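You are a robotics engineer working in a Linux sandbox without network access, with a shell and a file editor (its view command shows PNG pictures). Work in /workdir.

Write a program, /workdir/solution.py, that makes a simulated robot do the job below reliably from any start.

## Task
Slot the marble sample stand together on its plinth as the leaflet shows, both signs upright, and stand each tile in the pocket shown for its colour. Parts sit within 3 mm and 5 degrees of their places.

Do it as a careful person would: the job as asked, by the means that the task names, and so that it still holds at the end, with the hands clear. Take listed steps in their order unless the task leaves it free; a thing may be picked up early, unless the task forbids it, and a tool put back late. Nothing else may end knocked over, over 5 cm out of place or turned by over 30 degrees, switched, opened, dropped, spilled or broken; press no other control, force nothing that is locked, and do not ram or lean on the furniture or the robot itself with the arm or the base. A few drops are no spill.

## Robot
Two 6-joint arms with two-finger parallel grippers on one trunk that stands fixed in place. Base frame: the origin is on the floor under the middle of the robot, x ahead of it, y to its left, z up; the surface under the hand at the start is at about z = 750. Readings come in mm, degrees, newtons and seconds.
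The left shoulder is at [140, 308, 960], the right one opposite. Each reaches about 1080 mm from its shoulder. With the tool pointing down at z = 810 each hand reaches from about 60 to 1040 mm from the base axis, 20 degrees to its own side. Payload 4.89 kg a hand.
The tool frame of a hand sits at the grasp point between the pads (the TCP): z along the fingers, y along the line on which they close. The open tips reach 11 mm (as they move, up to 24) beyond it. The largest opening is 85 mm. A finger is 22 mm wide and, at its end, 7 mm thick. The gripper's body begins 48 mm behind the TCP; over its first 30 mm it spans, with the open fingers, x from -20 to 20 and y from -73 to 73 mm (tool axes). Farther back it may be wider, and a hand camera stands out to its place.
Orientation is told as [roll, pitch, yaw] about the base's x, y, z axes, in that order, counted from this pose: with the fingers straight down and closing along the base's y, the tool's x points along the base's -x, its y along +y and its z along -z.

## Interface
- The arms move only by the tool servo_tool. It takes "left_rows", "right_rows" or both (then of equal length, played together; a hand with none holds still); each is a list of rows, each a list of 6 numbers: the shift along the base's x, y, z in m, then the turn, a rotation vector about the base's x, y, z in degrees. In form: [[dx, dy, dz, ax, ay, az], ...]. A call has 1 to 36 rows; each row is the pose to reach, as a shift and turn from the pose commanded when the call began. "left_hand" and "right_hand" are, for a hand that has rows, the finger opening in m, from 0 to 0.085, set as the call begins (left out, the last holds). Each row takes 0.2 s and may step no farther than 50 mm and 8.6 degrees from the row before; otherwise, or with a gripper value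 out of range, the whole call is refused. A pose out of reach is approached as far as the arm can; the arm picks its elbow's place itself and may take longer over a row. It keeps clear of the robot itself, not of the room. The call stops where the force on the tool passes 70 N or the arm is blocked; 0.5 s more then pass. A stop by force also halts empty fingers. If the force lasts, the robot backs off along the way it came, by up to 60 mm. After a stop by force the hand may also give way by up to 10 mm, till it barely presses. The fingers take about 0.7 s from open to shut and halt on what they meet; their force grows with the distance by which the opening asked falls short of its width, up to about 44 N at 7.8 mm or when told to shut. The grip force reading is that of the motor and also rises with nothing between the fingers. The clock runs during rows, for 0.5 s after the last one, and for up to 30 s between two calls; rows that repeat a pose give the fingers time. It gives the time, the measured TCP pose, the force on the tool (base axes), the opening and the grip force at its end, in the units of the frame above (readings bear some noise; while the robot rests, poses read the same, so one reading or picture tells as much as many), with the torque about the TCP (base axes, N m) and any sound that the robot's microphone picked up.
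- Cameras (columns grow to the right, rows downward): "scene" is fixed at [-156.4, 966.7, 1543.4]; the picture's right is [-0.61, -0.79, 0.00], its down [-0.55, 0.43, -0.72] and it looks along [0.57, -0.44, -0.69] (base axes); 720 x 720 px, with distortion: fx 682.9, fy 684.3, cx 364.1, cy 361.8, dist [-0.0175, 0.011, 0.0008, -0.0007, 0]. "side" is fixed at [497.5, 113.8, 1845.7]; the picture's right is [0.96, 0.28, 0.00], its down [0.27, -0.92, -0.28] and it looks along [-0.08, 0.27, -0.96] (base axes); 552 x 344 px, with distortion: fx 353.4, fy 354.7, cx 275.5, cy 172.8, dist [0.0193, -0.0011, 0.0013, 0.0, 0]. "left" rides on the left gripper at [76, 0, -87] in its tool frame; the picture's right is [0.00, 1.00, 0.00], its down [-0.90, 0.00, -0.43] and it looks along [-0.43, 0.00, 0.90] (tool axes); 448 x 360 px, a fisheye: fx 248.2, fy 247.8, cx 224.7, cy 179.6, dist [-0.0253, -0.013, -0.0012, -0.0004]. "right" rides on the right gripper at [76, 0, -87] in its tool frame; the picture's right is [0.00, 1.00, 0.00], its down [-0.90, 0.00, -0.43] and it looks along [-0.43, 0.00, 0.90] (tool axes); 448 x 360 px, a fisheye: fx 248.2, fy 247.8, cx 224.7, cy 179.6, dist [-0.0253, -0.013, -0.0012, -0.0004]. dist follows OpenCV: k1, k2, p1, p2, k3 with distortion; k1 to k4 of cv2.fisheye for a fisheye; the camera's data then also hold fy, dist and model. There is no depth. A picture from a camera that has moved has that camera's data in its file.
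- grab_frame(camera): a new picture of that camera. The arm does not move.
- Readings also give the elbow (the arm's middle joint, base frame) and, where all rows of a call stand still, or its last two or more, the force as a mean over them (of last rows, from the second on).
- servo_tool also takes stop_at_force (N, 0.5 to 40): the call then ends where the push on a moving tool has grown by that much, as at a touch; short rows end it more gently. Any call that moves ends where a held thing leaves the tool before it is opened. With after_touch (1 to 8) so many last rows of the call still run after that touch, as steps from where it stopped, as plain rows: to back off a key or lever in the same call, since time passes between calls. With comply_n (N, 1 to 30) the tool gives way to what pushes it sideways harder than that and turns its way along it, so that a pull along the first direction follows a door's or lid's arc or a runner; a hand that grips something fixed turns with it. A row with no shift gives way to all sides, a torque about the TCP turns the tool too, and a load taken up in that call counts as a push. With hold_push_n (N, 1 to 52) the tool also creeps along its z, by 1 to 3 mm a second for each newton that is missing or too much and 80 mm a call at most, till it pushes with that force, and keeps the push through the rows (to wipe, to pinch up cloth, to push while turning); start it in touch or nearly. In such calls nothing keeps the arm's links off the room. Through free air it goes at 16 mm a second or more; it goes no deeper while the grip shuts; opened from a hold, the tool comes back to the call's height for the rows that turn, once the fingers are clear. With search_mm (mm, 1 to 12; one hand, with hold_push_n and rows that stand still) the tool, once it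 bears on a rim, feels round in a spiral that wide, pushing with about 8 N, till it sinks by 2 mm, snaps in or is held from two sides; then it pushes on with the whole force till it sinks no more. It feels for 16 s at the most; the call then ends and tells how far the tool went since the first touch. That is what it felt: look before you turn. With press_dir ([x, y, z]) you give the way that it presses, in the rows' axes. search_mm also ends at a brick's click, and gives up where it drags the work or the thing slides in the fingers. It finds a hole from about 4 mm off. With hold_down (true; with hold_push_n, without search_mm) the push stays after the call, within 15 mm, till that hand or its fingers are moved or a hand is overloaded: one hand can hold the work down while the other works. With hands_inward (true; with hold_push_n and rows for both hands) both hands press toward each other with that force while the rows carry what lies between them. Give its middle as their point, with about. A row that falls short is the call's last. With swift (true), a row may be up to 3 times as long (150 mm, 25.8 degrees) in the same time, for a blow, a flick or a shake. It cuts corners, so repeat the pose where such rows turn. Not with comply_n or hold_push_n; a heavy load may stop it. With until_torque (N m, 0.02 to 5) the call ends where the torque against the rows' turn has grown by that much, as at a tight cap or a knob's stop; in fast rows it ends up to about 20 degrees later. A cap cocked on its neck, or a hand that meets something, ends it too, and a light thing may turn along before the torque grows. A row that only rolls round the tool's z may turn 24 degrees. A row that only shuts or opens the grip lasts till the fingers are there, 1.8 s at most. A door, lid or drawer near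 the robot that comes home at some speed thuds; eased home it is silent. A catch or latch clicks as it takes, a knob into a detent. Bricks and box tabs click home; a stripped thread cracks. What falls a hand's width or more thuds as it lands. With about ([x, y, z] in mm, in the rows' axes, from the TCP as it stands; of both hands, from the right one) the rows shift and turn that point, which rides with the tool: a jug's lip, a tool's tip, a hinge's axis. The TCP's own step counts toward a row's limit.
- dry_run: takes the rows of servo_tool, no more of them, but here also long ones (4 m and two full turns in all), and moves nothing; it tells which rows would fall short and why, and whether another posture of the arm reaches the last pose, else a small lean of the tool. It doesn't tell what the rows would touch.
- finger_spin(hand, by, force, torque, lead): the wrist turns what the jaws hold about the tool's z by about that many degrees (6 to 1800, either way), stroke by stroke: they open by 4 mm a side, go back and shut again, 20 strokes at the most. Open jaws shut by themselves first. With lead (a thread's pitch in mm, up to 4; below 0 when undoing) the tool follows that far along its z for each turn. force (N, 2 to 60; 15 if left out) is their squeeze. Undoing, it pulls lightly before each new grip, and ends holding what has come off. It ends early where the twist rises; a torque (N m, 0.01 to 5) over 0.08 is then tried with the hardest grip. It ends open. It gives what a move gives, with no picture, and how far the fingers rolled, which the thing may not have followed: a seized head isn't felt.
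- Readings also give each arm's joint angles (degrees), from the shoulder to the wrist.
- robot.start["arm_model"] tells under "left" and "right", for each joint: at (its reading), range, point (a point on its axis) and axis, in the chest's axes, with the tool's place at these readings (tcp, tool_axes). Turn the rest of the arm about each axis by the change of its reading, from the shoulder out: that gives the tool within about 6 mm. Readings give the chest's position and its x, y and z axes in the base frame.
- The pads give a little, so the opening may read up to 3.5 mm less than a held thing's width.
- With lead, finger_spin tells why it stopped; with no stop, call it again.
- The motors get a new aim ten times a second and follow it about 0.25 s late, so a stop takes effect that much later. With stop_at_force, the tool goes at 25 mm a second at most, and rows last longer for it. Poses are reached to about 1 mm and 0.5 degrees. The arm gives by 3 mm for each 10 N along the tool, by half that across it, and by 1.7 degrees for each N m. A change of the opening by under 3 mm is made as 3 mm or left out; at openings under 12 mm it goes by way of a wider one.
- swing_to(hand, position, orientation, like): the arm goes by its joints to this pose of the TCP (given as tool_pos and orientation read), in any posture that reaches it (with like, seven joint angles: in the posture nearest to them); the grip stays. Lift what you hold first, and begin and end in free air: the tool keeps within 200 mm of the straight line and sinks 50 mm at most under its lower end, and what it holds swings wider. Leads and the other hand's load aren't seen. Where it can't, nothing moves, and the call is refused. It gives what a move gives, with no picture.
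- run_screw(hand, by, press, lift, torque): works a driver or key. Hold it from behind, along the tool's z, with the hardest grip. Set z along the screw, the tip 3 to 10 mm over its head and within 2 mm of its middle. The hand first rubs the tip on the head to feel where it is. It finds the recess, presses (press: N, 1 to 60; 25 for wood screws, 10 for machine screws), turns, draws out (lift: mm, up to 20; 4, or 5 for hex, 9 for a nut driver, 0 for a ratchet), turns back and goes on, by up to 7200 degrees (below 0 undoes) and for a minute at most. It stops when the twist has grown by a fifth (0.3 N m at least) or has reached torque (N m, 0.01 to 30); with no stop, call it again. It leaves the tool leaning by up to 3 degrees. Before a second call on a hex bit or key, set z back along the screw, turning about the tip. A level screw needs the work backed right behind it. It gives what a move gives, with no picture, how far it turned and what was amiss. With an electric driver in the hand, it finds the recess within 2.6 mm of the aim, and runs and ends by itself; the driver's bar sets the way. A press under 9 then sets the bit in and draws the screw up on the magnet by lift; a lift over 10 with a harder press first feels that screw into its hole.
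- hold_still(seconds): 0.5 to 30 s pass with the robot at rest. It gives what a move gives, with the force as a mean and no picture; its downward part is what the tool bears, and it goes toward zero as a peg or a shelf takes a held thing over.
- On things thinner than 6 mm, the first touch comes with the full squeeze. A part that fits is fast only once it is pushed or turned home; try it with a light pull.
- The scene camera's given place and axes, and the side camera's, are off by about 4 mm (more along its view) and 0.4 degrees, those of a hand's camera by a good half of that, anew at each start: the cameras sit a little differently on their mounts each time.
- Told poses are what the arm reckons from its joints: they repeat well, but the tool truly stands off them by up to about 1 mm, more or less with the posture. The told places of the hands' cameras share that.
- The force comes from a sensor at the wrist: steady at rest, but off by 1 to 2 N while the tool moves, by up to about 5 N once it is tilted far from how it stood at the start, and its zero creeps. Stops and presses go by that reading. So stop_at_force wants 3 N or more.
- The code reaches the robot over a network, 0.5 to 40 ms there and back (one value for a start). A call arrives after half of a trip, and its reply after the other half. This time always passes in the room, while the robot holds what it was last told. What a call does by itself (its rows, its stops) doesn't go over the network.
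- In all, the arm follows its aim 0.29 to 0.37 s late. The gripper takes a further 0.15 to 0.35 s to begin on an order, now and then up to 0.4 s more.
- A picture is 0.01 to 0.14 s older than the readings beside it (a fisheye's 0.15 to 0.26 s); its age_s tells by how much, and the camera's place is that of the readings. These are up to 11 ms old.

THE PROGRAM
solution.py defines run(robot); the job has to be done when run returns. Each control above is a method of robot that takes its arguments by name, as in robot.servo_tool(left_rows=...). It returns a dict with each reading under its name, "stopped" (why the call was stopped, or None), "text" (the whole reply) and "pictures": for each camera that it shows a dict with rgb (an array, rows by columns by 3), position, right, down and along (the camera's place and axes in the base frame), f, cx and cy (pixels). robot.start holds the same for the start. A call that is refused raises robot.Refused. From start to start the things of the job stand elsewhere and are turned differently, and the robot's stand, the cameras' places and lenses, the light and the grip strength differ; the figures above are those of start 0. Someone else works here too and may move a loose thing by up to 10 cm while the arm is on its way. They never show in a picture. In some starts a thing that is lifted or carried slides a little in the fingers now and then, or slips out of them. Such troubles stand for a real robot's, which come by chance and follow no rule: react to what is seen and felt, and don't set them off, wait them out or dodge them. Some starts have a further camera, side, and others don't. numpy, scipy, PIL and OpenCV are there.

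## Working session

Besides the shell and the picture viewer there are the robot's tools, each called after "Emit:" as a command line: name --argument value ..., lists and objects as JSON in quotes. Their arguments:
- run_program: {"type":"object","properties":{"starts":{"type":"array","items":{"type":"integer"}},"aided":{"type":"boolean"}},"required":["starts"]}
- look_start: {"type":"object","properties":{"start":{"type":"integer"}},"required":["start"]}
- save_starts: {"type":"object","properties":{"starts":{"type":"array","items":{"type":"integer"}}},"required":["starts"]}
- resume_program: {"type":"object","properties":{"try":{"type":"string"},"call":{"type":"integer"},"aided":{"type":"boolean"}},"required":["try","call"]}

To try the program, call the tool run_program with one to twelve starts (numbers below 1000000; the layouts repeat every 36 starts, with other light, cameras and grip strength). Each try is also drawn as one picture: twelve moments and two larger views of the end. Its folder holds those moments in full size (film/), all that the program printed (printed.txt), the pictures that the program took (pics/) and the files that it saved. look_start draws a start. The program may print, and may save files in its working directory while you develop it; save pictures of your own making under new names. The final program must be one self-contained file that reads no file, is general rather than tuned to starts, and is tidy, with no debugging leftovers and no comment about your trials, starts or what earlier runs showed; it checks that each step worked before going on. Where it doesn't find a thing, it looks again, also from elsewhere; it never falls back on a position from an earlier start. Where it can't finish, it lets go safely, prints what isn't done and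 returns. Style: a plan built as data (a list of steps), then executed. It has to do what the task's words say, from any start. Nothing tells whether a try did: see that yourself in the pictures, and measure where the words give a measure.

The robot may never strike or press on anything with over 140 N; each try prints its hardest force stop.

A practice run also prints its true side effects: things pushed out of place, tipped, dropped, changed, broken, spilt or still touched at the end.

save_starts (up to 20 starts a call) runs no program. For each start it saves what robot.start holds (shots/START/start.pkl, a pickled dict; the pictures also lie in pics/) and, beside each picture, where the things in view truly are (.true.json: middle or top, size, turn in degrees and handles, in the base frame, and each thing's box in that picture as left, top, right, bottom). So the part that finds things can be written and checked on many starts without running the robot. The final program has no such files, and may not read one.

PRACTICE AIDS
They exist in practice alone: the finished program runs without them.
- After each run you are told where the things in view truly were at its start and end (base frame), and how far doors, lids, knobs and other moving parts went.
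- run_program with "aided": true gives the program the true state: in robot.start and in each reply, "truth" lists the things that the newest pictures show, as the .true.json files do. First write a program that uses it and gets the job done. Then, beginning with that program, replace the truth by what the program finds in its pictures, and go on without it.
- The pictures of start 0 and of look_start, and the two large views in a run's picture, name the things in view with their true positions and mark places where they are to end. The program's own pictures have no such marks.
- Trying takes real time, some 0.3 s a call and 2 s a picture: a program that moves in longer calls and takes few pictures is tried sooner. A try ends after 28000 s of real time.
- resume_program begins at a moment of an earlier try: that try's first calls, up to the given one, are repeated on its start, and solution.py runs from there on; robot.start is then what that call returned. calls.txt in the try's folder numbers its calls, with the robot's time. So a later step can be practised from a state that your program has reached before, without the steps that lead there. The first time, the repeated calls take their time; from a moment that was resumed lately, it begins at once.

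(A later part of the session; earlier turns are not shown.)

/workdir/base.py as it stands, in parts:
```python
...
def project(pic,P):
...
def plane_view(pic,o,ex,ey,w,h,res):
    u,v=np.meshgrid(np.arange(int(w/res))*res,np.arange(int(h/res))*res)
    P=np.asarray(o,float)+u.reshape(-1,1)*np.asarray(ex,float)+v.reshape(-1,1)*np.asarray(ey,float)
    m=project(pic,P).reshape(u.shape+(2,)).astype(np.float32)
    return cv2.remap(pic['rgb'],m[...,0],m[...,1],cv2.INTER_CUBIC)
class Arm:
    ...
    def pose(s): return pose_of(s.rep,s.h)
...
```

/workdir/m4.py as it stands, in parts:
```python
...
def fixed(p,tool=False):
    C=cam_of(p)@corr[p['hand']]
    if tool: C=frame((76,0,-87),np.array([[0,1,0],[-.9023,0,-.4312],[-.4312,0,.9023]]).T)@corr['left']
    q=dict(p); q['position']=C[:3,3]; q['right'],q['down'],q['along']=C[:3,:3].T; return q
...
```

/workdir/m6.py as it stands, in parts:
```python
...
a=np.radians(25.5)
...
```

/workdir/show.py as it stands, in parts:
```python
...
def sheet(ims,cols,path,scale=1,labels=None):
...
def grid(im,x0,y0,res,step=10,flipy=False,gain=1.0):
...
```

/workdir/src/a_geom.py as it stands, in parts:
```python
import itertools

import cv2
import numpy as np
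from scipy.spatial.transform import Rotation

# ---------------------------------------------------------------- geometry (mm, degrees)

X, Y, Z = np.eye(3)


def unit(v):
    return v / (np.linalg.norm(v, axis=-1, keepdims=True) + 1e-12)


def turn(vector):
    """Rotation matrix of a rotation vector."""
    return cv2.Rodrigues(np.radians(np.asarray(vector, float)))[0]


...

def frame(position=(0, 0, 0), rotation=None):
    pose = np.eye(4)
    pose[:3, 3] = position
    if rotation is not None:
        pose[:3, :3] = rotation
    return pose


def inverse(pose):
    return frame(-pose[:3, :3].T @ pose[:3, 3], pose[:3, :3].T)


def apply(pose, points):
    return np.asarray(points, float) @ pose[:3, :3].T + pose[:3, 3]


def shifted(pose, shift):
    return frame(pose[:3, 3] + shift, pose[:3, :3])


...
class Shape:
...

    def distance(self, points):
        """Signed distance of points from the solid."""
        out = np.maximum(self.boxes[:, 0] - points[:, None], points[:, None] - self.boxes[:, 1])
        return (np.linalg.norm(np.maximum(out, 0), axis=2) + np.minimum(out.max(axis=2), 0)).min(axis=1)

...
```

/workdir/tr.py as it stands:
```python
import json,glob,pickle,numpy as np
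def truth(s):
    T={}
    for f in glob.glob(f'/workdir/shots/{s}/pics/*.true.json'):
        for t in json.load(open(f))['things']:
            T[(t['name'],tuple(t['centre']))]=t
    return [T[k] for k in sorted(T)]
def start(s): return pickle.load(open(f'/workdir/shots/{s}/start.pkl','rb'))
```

```bash
cd /workdir && cat m1.py m2.py m4.py m5.py m6.py
cat > /tmp/a.py <<'E'
import sys; sys.path.insert(0,'/workdir')
import pickle; from show import *
d=pickle.load(open('/workdir/runs/004_start17/ex2.pkl','rb')); e=pickle.load(open('/workdir/runs/005_start17/ex3.pkl','rb')); f=pickle.load(open('/workdir/runs/003_start17/ex1.pkl','rb'))
P={p['name']:p for p in f+d+e}
n=['plate0','plate1','plate2','plate3','side0','side3','rail0','rail3','h0','h1','plinthc1','leaf140_440']
sheet([P[k]['rgb'] for k in n],4,'v/a.png',1.1,n)
E
python /tmp/a.py
```

```text
from meas import *
P=pickle.load(open('runs/004_start17/ex2.pkl','rb'))
P1=pickle.load(open('runs/003_start17/ex1.pkl','rb'))
for k,p in enumerate(P1): p['hand']='left' if k<21 else 'right'; p['name']='o'+p['name']
ALL={p['name']+('' if k!=5 and k!=7 else 'x'):p for k,p in enumerate(P+P1)}
def V(*pre): return [p for p in P+P1 if p['name'].startswith(pre)]
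def plinth(d): return [([span((-d['L'],d['L']),(-d['D'],d['D']),(-20,0))],[span((s*d['sx']-d['sw']/2,s*d['sx']+d['sw']/2),(d['s0'],d['s1']),(-d['sd'],1)) for s in(-1,1)]+[span((-d['pl'],d['pl']),(d['py']-d['pw']/2,d['py']+d['pw']/2),(-d['pd'],1))])]
d=dict(L=130,D=73.5,sx=108,sw=11.5,s0=-57.5,s1=69,sd=12,pl=46,py=-64,pw=5.5,pd=10)
if __name__=='__main__':
    T=frame((508,505,770),turn(Z*-86))
    views=V('plinth','oplinth')
    d,po,corr,dbg=measure(plinth,d,[T],[[3,3,1,.01,.01,1]],views,['sx','sw','s0','s1','pl','py','pw','D'])
    d,po,corr,dbg=measure(plinth,d,po,[[3,3,1,.01,.01,1]],views,['sx','sw','s0','s1','pl','py','pw','D','L'],corr=corr,radii=(2,2,1.5,1.5))
    pickle.dump((d,po,corr),open('m1.pkl','wb'))
    sheet([overlay(views[i],dbg[i],1.6) for i in (0,12,13,15)],2,'v/a.png')
from m1 import *
_,_,corr=pickle.load(open('m1.pkl','rb'))
def rail(d): return [([span((-d['L'],d['L']),(-d['W'],d['W']),(0,d['H']))],[span((c*d['pp']-d['pl']/2,c*d['pp']+d['pl']/2),(-d['pw']/2,d['pw']/2),(d['H']-d['pd'],30)) for c in(-1,0,1)]+[span((s*d['nx']-d['nw']/2,s*d['nx']+d['nw']/2),(-20,20),(-1,d['nd'])) for s in(-1,1)])]
dr=dict(L=122,W=11,H=25,pp=66,pl=55.2,pw=13.2,pd=15,nx=108,nw=11.2,nd=8)
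views=V('rail','orail')
tray=Shape([span((200,700),(650,920),(750,762))])
d,po,_,dbg=measure(lambda d:rail(d)*2,dr,[frame((356.5,788.5,761.5),turn(Z*-91)),frame((413.5,787.5,761.5),turn(Z*-91))],[[3,3,1,.01,.01,1]]*2,views,['L','W','pp','pl','pw','nx','nw','nd','pd'],False,corr=corr,radii=(3,2,2,2,1.5,1.5))
A=[overlay(views[i],dbg[i],1.6) for i in (1,2)]
def side(d):
    so=[span((-5,5),(-62.5,62.5),(0,d['z0']+d['lip'])),span((-5,5),(d['y1'],62.5),(0,d['z1']+d['lip'])),span((-5,5),(d['y2'],62.5),(0,d['z2']+d['lip'])),span((-5,5),(d['y3'],62.5),(0,150))]
    cu=[span((-6,6),(d[f'c{i}']-d['w']/2,d[f'c{i}']+d['w']/2),(d[f'z{i}'],160)) for i in range(3)]+[span((-6,6),(d['hc']-d['hw']/2,d['hc']+d['hw']/2),(d['hz'],160))]
    return [(so,cu)]
ds=dict(z0=22,z1=46,z2=70,lip=8,y1=-26,y2=9.5,y3=44,c0=-44.5,c1=-9,c2=26.5,w=23.2,hc=53,hw=7.2,hz=134)
views=V('side')+V('oside0','oside1')
d,po,_,dbg=measure(side,ds,[frame((537.5,886.5,753.5),turn(Z*-91))],[[3,3,1,.3,.3,1]],views,list(ds),False,corr=corr,radii=(4,3,2,2,2,1.5,1.5),occ=[(tray,np.eye(4))])
A+=[overlay(views[i],dbg[i],1.6) for i in (1,3)]
views=V('plate')
tray=Shape([span((200,700),(0,320),(750,761.5))])
def plate(d): return [([span((-d['L'],d['L']),(-d['W'],d['W']),(0,d['H']))],[])]
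from base import on_z
print(on_z(ALL['plate1'],[[224,180]],778))
d,po,_,dbg=measure(plate,dict(L=45,W=2.5,H=24),[frame((416,167,753.5),turn(Z*-91))],[[3,3,.01,.3,.3,1]],views,['L','W','H'],False,corr=corr,radii=(6,4,3,2,2,2,1.5,1.5),occ=[(tray,np.eye(4))])
A+=[overlay(views[i],dbg[i],1.6) for i in (0,2)]
sheet(A,2,'v/a.png')
from m1 import *
from base import on_z, plane_view
_,_,corr=pickle.load(open('m1.pkl','rb'))
def fixed(p,tool=False):
    C=cam_of(p)@corr[p['hand']]
    if tool: C=frame((76,0,-87),np.array([[0,1,0],[-.9023,0,-.4312],[-.4312,0,.9023]]).T)@corr['left']
    q=dict(p); q['position']=C[:3,3]; q['right'],q['down'],q['along']=C[:3,:3].T; return q
print('nominal cam in tool',np.mean([inverse(frame(*p['tcp']))@cam_of(p) for p in P],0).round(4))
A=[]
for p,x in ((ALL['grip10'],11),(ALL['grip10'],7.5),(ALL['grip60'],11),(ALL['grip10'],19.5)):
    A.append(grid(plane_view(fixed(p,True),(x,-10,30),Y,-Z,80,110,.22),-10,30,.22,flipy=True,gain=2))
def ax(y): a=np.radians(y); return np.array([np.cos(a),np.sin(a),0]),np.array([-np.sin(a),np.cos(a),0])
sheet(A,4,'v/a.png')
B=[]
ex,ey=ax(-90.5); o=np.array([552,713-1.8,761.5])
B.append(grid(plane_view(fixed(ALL['orail0']),o-230*ex+90*ey,ex,-ey,320,350,.5),-230,90,.5,20,flipy=True))
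ex,ey=ax(-91.3); o=np.array([548,273-1.,761.5])
B.append(grid(plane_view(fixed(ALL['plate0']),o-80*ex+90*ey,ex,-ey,320,350,.5),-80,90,.5,20,flipy=True))
sheet(B,2,'v/b.png')
A=cv2.imread('v/a.png');B=cv2.imread('v/b.png'); B=np.pad(B,((0,0),(0,A.shape[1]-B.shape[1]),(0,0))); cv2.imwrite('v/a.png',np.vstack([A,B]))
for p in P[:12]+P[-5:]:
    T=frame(*p['tcp']); C=cam_of(p)@inverse(frame((76,0,-87),np.array([[0,1,0],[-.9023,0,-.4312],[-.4312,0,.9023]]).T))
    print(p['name'],T[:3,3],(C[:3,3]-T[:3,3]).round(2),turn_of(C[:3,:3]@T[:3,:3].T).round(2))
from m1 import *
import tr
from base import pose_of
a=np.radians(25.5)
M=frame((76,0,-87),np.array([[0,1,0],[-np.cos(a),0,-np.sin(a)],[-np.sin(a),0,np.cos(a)]]).T)
D=[]
for s in range(40):
    d=tr.start(s); row=[]
    for h in('left','right'):
        T=frame(*pose_of(d,h)); C=cam_of(d['pictures'][h])@inverse(M); row+=list(C[:3,3]-T[:3,3])+list(turn_of(C[:3,:3]@T[:3,:3].T))
    D.append(row)
    if s<6 or s>35: print(s,np.round(row,2),d['pictures']['left']['f'],d['pictures']['left']['cx'],d['pictures']['left']['rgb'].shape)
print(np.mean(D,0).round(2),np.std(D,0).round(2))
d,po,corr=pickle.load(open('m1.pkl','rb'))
views=V('plinth')
V2=[]
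for p in views:
    C=frame(*p['tcp'])@M; q=dict(p); q['position']=C[:3,3]; q['right'],q['down'],q['along']=C[:3,:3].T; V2.append(q)
for vs in (views,V2):
    d2,po2,c2,_=measure(plinth,d,po,[[3,3,1,.01,.01,1]],vs,[],corr=dict(corr),radii=(4,3,2,1.5,1.5))
    E=[]
    for v in vs:
        _,p3,_,_=measure(plinth,d,po2,[[3,3,3,.01,.01,1]],[v],[],False,corr=dict(c2),radii=(2,1.5),verbose=False)
        E.append(list(p3[0][:3,3]-po2[0][:3,3])+[turn_of(p3[0]@inverse(po2[0]))[2]])
    print(np.std(E,0).round(3)); print(np.array(E).T.round(2))
from meas import *
from base import plane_view
P={p['name']:p for p in pickle.load(open('runs/005_start17/ex3.pkl','rb'))}
a=np.radians(25.5)
M=frame((76,0,-87),np.array([[0,1,0],[-np.cos(a),0,-np.sin(a)],[-np.sin(a),0,np.cos(a)]]).T)
def rel(p):
    C=inverse(frame(*p['other']))@frame(*p['tcp'])@M
    q=dict(p); q['position']=C[:3,3]; q['right'],q['down'],q['along']=C[:3,:3].T; print(p['name'],C[:3,3].round(),p['width']); return q
g=lambda im:(255*(im/255.)**.6)
A=[grid(g(plane_view(rel(P['g4']),(-7.5,-80,-110),Y,Z,160,150,.34)),-80,-110,.34),
   grid(g(plane_view(rel(P['g0']),(7.5,-80,-110),Y,Z,160,150,.34)),-80,-110,.34),
   grid(g(plane_view(rel(P['g6']),(-80,-14,-110),X,Z,160,150,.34)),-80,-110,.34),
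   grid(g(plane_view(rel(P['g2']),(-110,0,-270),X,Z,260,300,.6)),-110,-270,.6,20),
   grid(g(plane_view(rel(P['g0']),(76,-110,-270),Y,Z,260,300,.6)),-110,-270,.6,20),
   grid(g(plane_view(rel(P['h2']),(-135,-3,-40),X,Z,140,110,.3)),-135,-40,.3)]
sheet(A,3,'v/a.png')
```

View /workdir/v/a.png

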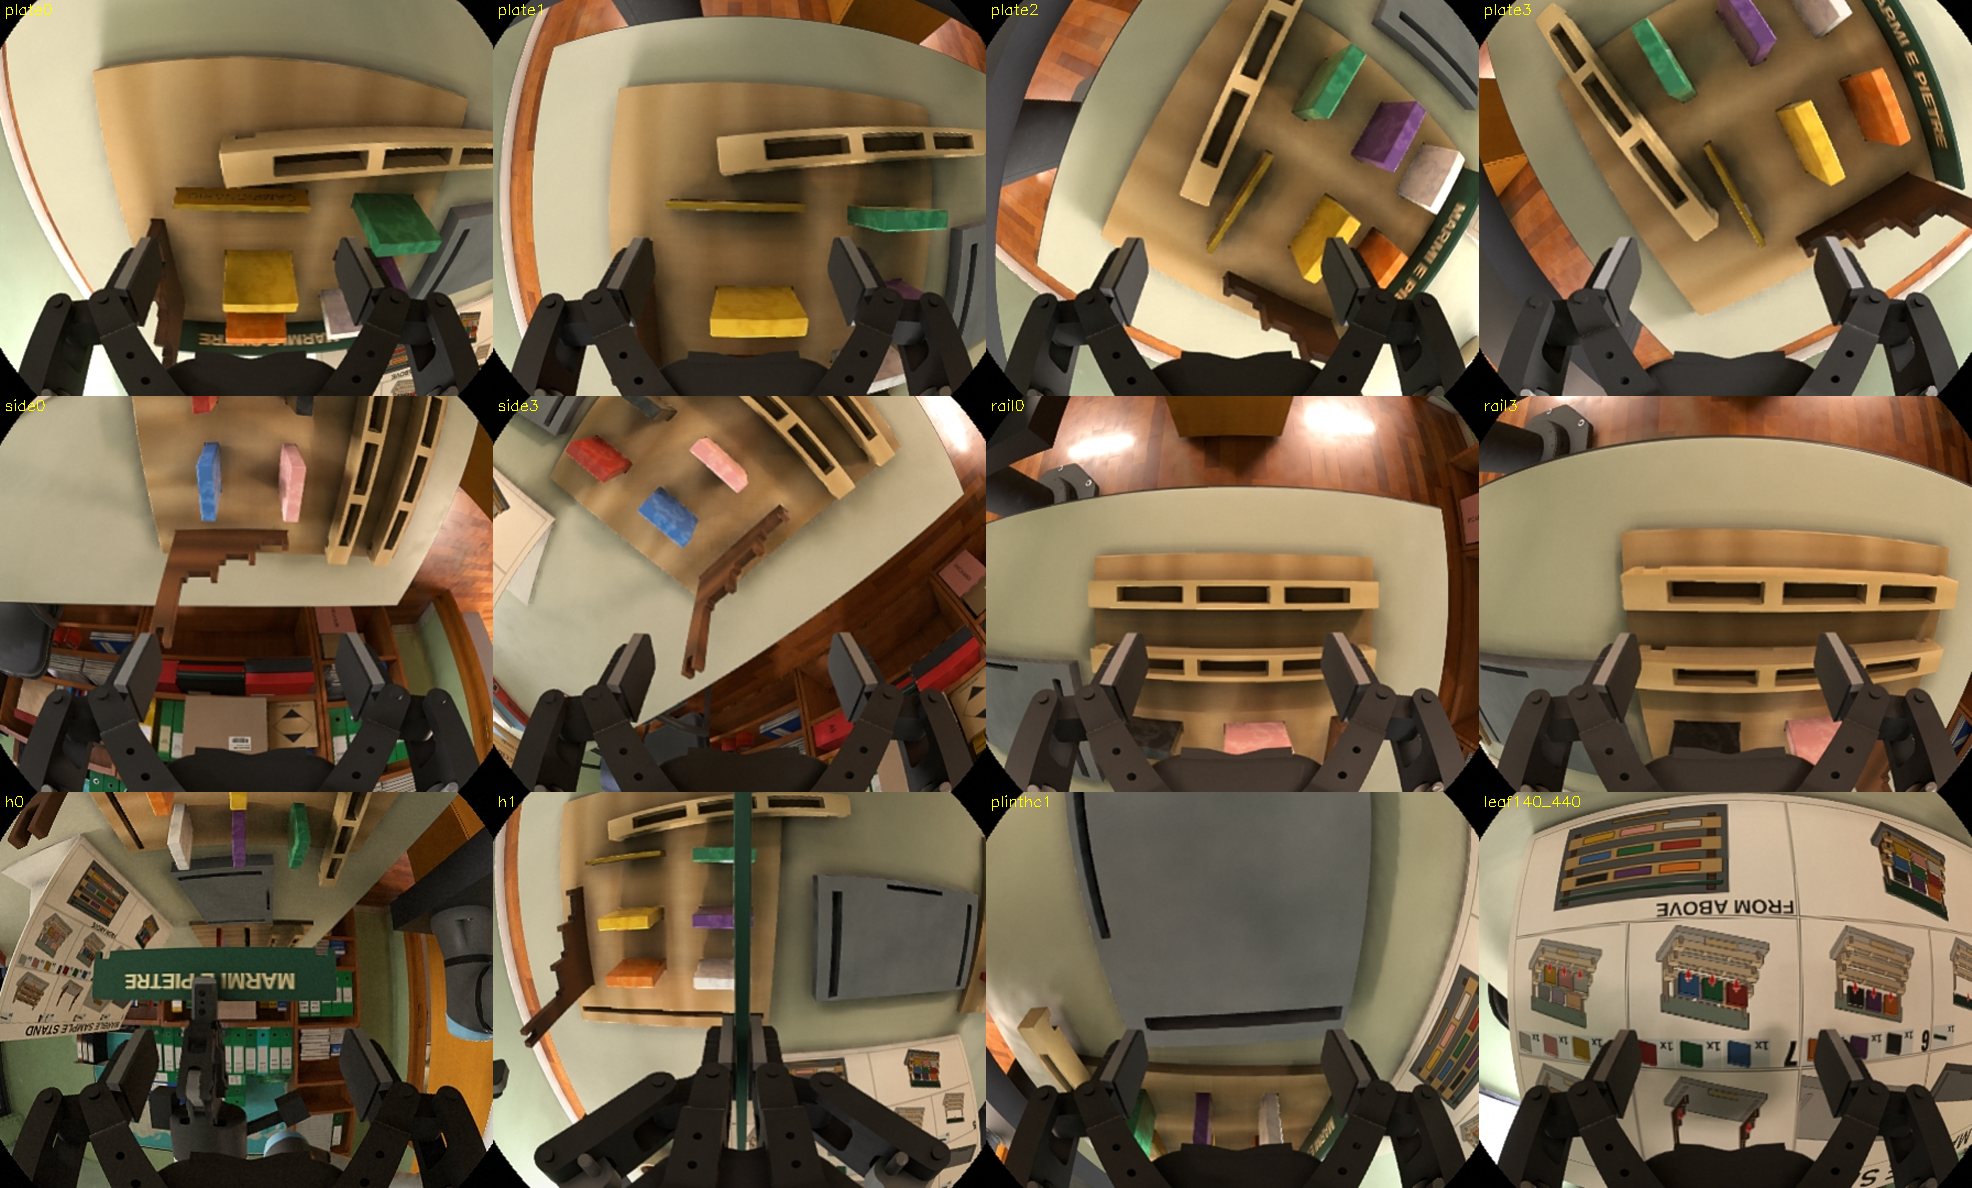

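```bash
cd /workdir && cat >> src/a_geom.py <<'E'


def blocks(boxes, pose=np.eye(4), margin=0.0):
    """Oriented boxes, each as its middle, its three axes and its half sizes."""
    boxes = np.asarray(boxes, float)
    axes = np.broadcast_to(pose[:3, :3].T, (len(boxes), 3, 3))
    return np.concatenate([apply(pose, boxes.mean(axis=1))[:, None], axes,
                           (boxes[:, 1:] - boxes[:, :1]) / 2 + margin], axis=1)


def beam(start, end, width, height, across):
    """An oriented box along a line."""
    along = unit(np.subtract(end, start))
    return np.array([np.add(start, end) / 2, along, across, np.cross(along, across),
                     (np.linalg.norm(np.subtract(end, start)) / 2, width / 2, height / 2)])


def moved(solids, pose):
    solids = solids.copy()
    solids[:, :4] = solids[:, :4] @ pose[:3, :3].T
    solids[:, 0] += pose[:3, 3]
    return solids


def clearance(moving, fixed, sweep=np.zeros(3), limit=25.0):
    """The least room (up to limit) between two sets of oriented boxes while the first shifts by sweep."""
    offsets = fixed[None, :, 0] - moving[:, None, 0] - sweep / 2
    extents = [np.einsum('nkj,nk->nj', np.abs(s[:, 1:4]), s[:, 4]) for s in (moving, fixed)]
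    i, j = np.nonzero((np.abs(offsets) < extents[0][:, None] + extents[1] + np.abs(sweep) / 2 + limit).all(axis=2))
    if not len(i):
        return limit
    a, b = moving[i], fixed[j]
    way = np.broadcast_to(unit(sweep), (len(i), 1, 3))
    crossed = np.cross(np.hstack([a[:, 1:4], way])[:, :, None], np.hstack([b[:, 1:4], way])[:, None])
    axes = np.hstack([a[:, 1:4], b[:, 1:4], crossed.reshape(len(i), -1, 3)])
    room = np.abs(axes @ offsets[i, j, :, None])[..., 0] - np.abs(axes @ sweep) / 2
    for s in (a, b):
        room -= np.abs(axes @ (s[:, 1:4] * s[:, 4, :, None]).transpose(0, 2, 1)).sum(axis=2)
    lengths = np.linalg.norm(axes, axis=2)
    return min(limit, np.where(lengths > 1e-3, room / (lengths + 1e-9), -np.inf).max(axis=1).min())
E
cat > /tmp/a.py <<'E'
import sys; sys.path.insert(0,'/workdir')
exec(open('/workdir/src/a_geom.py').read())
import tr; from base import project
np.set_printoptions(precision=2,suppress=True,linewidth=200)
from collections import defaultdict
S=defaultdict(list); TB=[]
for s in range(40):
    st=tr.start(s); T=tr.truth(s)
    pl=[t for t in T if 'plinth' in t['name']][0]
    for cam,p in st['pictures'].items():
        img=p['rgb'].astype(float); H,W=img.shape[:2]; eye=np.array(p['position'])
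        def samp(P):
            uv=project(p,P); ok=(uv[:,0]>2)&(uv[:,0]<W-3)&(uv[:,1]>2)&(uv[:,1]<(H-3 if cam in('scene','side') else 210))&((P-eye)@np.array(p['along'])>50)
            u=np.round(uv[ok]).astype(int); return img[u[:,1],u[:,0]]
        g=np.stack(np.meshgrid(np.arange(-500,500,10),np.arange(-500,500,10)),-1).reshape(-1,2)+pl['centre'][:2]
        c=samp(np.c_[g,np.full(len(g),750)])
        if len(c)<300: continue
        L=np.log(c+8); f=np.c_[L.mean(1),L[:,0]-L[:,1],L[:,2]-L[:,1]]
        c=c[(f[:,1]<.25)&(f[:,1]>-.25)&(f[:,2]>-.6)&(f[:,0]>np.log(70))&(c.max(1)<250)]
        if len(c)<100: continue
        tb=np.median(c,0); TB.append((s,cam,tb))
        for t in T:
            if t['tilt']>1: continue
            R=turn(Z*t['yaw']); sz=np.array(t['size']); pose=frame(t['centre'],R)
            e=apply(inverse(pose),eye)
            if 'tile' in t['name']: P=np.array([[x,np.sign(e[1])*6,z] for x in (-12,0,12) for z in (5,12,20)]) if abs(e[1])>.25*np.linalg.norm(e) else np.array([[x,0,27] for x in (-12,0,12)])
            elif 'plinth' in t['name']: P=np.array([[x,y,10] for x in (-60,0,60) for y in (-30,0,30)])
            elif 'side' in t['name']:
                if abs(e[0])<.25*np.linalg.norm(e): continue
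                P=np.array([[np.sign(e[0])*5,y,z] for y in (20,35,50) for z in (-50,-35,-20)])
            elif 'header' in t['name']:
                if abs(e[1])<.25*np.linalg.norm(e): continue
                P=np.array([[x,np.sign(e[1])*3,z] for x in (-112,-105,105,112) for z in (0,10,15)])
            else: P=np.array([[x,0,12] for x in (-112,-105,105,112)])
            c=samp(apply(pose,P))
            if len(c)<len(P): continue
            c=np.median(c,0)/tb*150; L=np.log(c+12)-np.log(162)
            S[t['name']].append([L.mean(),L[0]-L[1],L[2]-L[1]])
for cam in ('scene','side','left','right'):
    a=np.array([t for s,c,t in TB if c==cam]); print(cam,len(a),np.percentile(a[:,1],[0,10,50,90,100]),np.percentile(a[:,0]/a[:,1],[0,10,50,90,100]),np.percentile(a[:,2]/a[:,1],[0,10,50,90,100]))
for k,v in S.items():
    v=np.array(v); print(f'{k:20s}',len(v),*np.percentile(v,[20,50,80],axis=0).T)
E
python /tmp/a.py
```

```text
scene 40 [101.  112.7 125.5 144.8 160. ] [0.95 0.98 1.05 1.08 1.11] [0.74 0.76 0.8  0.83 0.9 ]
side 40 [107.  113.5 126.5 144.1 156. ] [0.94 0.99 1.04 1.1  1.12] [0.74 0.77 0.81 0.85 0.87]
left 39 [100.  109.8 131.  165.  184. ] [0.98 1.02 1.06 1.12 1.18] [0.68 0.72 0.78 0.82 0.88]
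right 40 [ 99.  113.9 131.  160.4 173. ] [0.95 0.98 1.02 1.08 1.15] [0.68 0.73 0.77 0.82 0.83]
black marble tile    97 [-1.29 -1.14 -0.94] [0.01 0.09 0.14] [-0.2  -0.1  -0.03]
blue marble tile     89 [-0.66 -0.48 -0.27] [-0.37 -0.28 -0.17] [0.39 0.46 0.52]
green marble tile    146 [-0.92 -0.63 -0.46] [-0.77 -0.51 -0.33] [-0.32 -0.25 -0.19]
header sign          80 [-1.28 -1.13 -0.94] [-0.22 -0.13 -0.05] [-0.25 -0.18 -0.11]
orange marble tile   131 [-0.94 -0.67 -0.2 ] [0.46 0.53 0.59] [-0.91 -0.76 -0.6 ]
pink marble tile     98 [-0.25 -0.01  0.13] [0.26 0.31 0.37] [0.02 0.07 0.11]
purple marble tile   143 [-0.95 -0.64 -0.3 ] [0.25 0.3  0.34] [0.27 0.47 0.63]
red marble tile      89 [-1.05 -0.87 -0.7 ] [0.65 0.76 0.91] [-0.29 -0.22 -0.14]
sample rail          284 [-0.21 -0.07  0.08] [0.08 0.12 0.15] [-0.25 -0.21 -0.16]
slate plinth         102 [-0.49 -0.38 -0.26] [-0.11 -0.09 -0.07] [0.11 0.15 0.16]
stepped side         132 [-1.46 -1.11 -0.86] [0.26 0.33 0.37] [-0.43 -0.32 -0.21]
white marble tile    133 [-0.33 -0.11  0.46] [-0.02  0.05  0.1 ] [0.03 0.09 0.15]
yellow marble tile   138 [-0.75 -0.4  -0.04] [0.15 0.19 0.24] [-1.14 -0.96 -0.81]
```

```bash
cd /workdir && python - <<'E'
import re
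s=open('src/a_geom.py').read()
i=s.index("    def distance(self, points):"); j=s.index("def blocks(")
s=s[:i].rstrip()+"\n\n\n"+s[j:]
s=s.replace("import itertools\n\nimport cv2\nimport numpy as np\nfrom scipy.spatial.transform import Rotation\n",
"import itertools\nfrom dataclasses import dataclass\nfrom functools import cached_property\n\nimport cv2\nimport numpy as np\nfrom scipy.optimize import linear_sum_assignment\nfrom scipy.spatial import cKDTree\nfrom scipy.spatial.transform import Rotation\n")
s=s.replace('''def turn(vector):
    """Rotation matrix of a rotation vector."""
    return cv2.Rodrigues(np.radians(np.asarray(vector, float)))[0]
''','''def dot(a, b):
    return (a * b).sum(axis=-1)


def turn(vector):
    """Rotation matrix of a rotation vector, or of many."""
    return Rotation.from_rotvec(np.array(vector, float), degrees=True).as_matrix()
''')
s=s.replace('''def frame(position=(0, 0, 0), rotation=None):
    pose = np.eye(4)
    pose[:3, 3] = position
    if rotation is not None:
        pose[:3, :3] = rotation
    return pose
''','''def frame(position=(0, 0, 0), rotation=np.eye(3)):
    pose = np.zeros(np.broadcast_shapes(np.shape(position)[:-1], rotation.shape[:-2]) + (4, 4))
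    pose[..., :3, :3], pose[..., :3, 3], pose[..., 3, 3] = rotation, position, 1
    return pose
''')
s=s.replace('''    return np.asarray(points, float) @ pose[:3, :3].T + pose[:3, 3]
''','''    return np.asarray(points, float) @ pose[:3, :3].T + pose[:3, 3]
''')
s=s.replace('''    return frame(pose[:3, 3] + shift, pose[:3, :3])
''','''    return frame(pose[..., :3, 3] + shift, pose[..., :3, :3])
''')
s+='''

def hidden(solids, eye, points):
    """Which of the points the oriented boxes hide from the eye."""
    start = np.einsum('nkj,nj->nk', solids[:, 1:4], eye - solids[:, 0])
    scale = 1 / (((points - eye) @ solids[:, 1:4].reshape(-1, 3).T).reshape(len(points), len(solids), 3) + 1e-9)
    middle, half = -start * scale, (solids[:, 4] - 0.02) * np.abs(scale)
    enter, leave = (middle - half).max(axis=2), (middle + half).min(axis=2)
    return ((enter < leave) & (leave > 0) & (enter < 0.998)).any(axis=1)
'''
open('src/a_geom.py','w').write(s)
E
git init -q . 2>/dev/null; printf 'runs\nshots\nv\npics\nstart0\n*.pkl\n__pycache__\ndata\n' > .gitignore; git add -A >/dev/null 2>&1; git commit -qm start 2>&1 | tail -1
cat > /tmp/a.py <<'E'
import sys; sys.path.insert(0,'/workdir')
import pickle,numpy as np; from show import *; from base import plane_view
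f=pickle.load(open('/workdir/runs/003_start17/ex1.pkl','rb')); P={p['name']:p for p in f}
a=np.array([674.5,688,750]); b=np.array([682,281,750]); ex=(b-a)/np.linalg.norm(b-a); back=np.cross([0,0,1],ex); up=back*.5+np.array([0,0,.866])
o=a-10*ex+310*up
A=[grid(plane_view(P[k],o,ex,-up,440,330,.45),-10,310,.45,20,flipy=True) for k in ('leaf230_530','leaf230_440')]
o=a+230*ex+110*up
B=[grid(plane_view(P[k],o,ex,-up,190,120,.2),230,110,.2,10,flipy=True) for k in ('leaf140_350','leaf60_350')]
sheet(A+B,2,'v/a.png')
E
python /tmp/a.py
```

```text
bash: line 92: git: command not found
```

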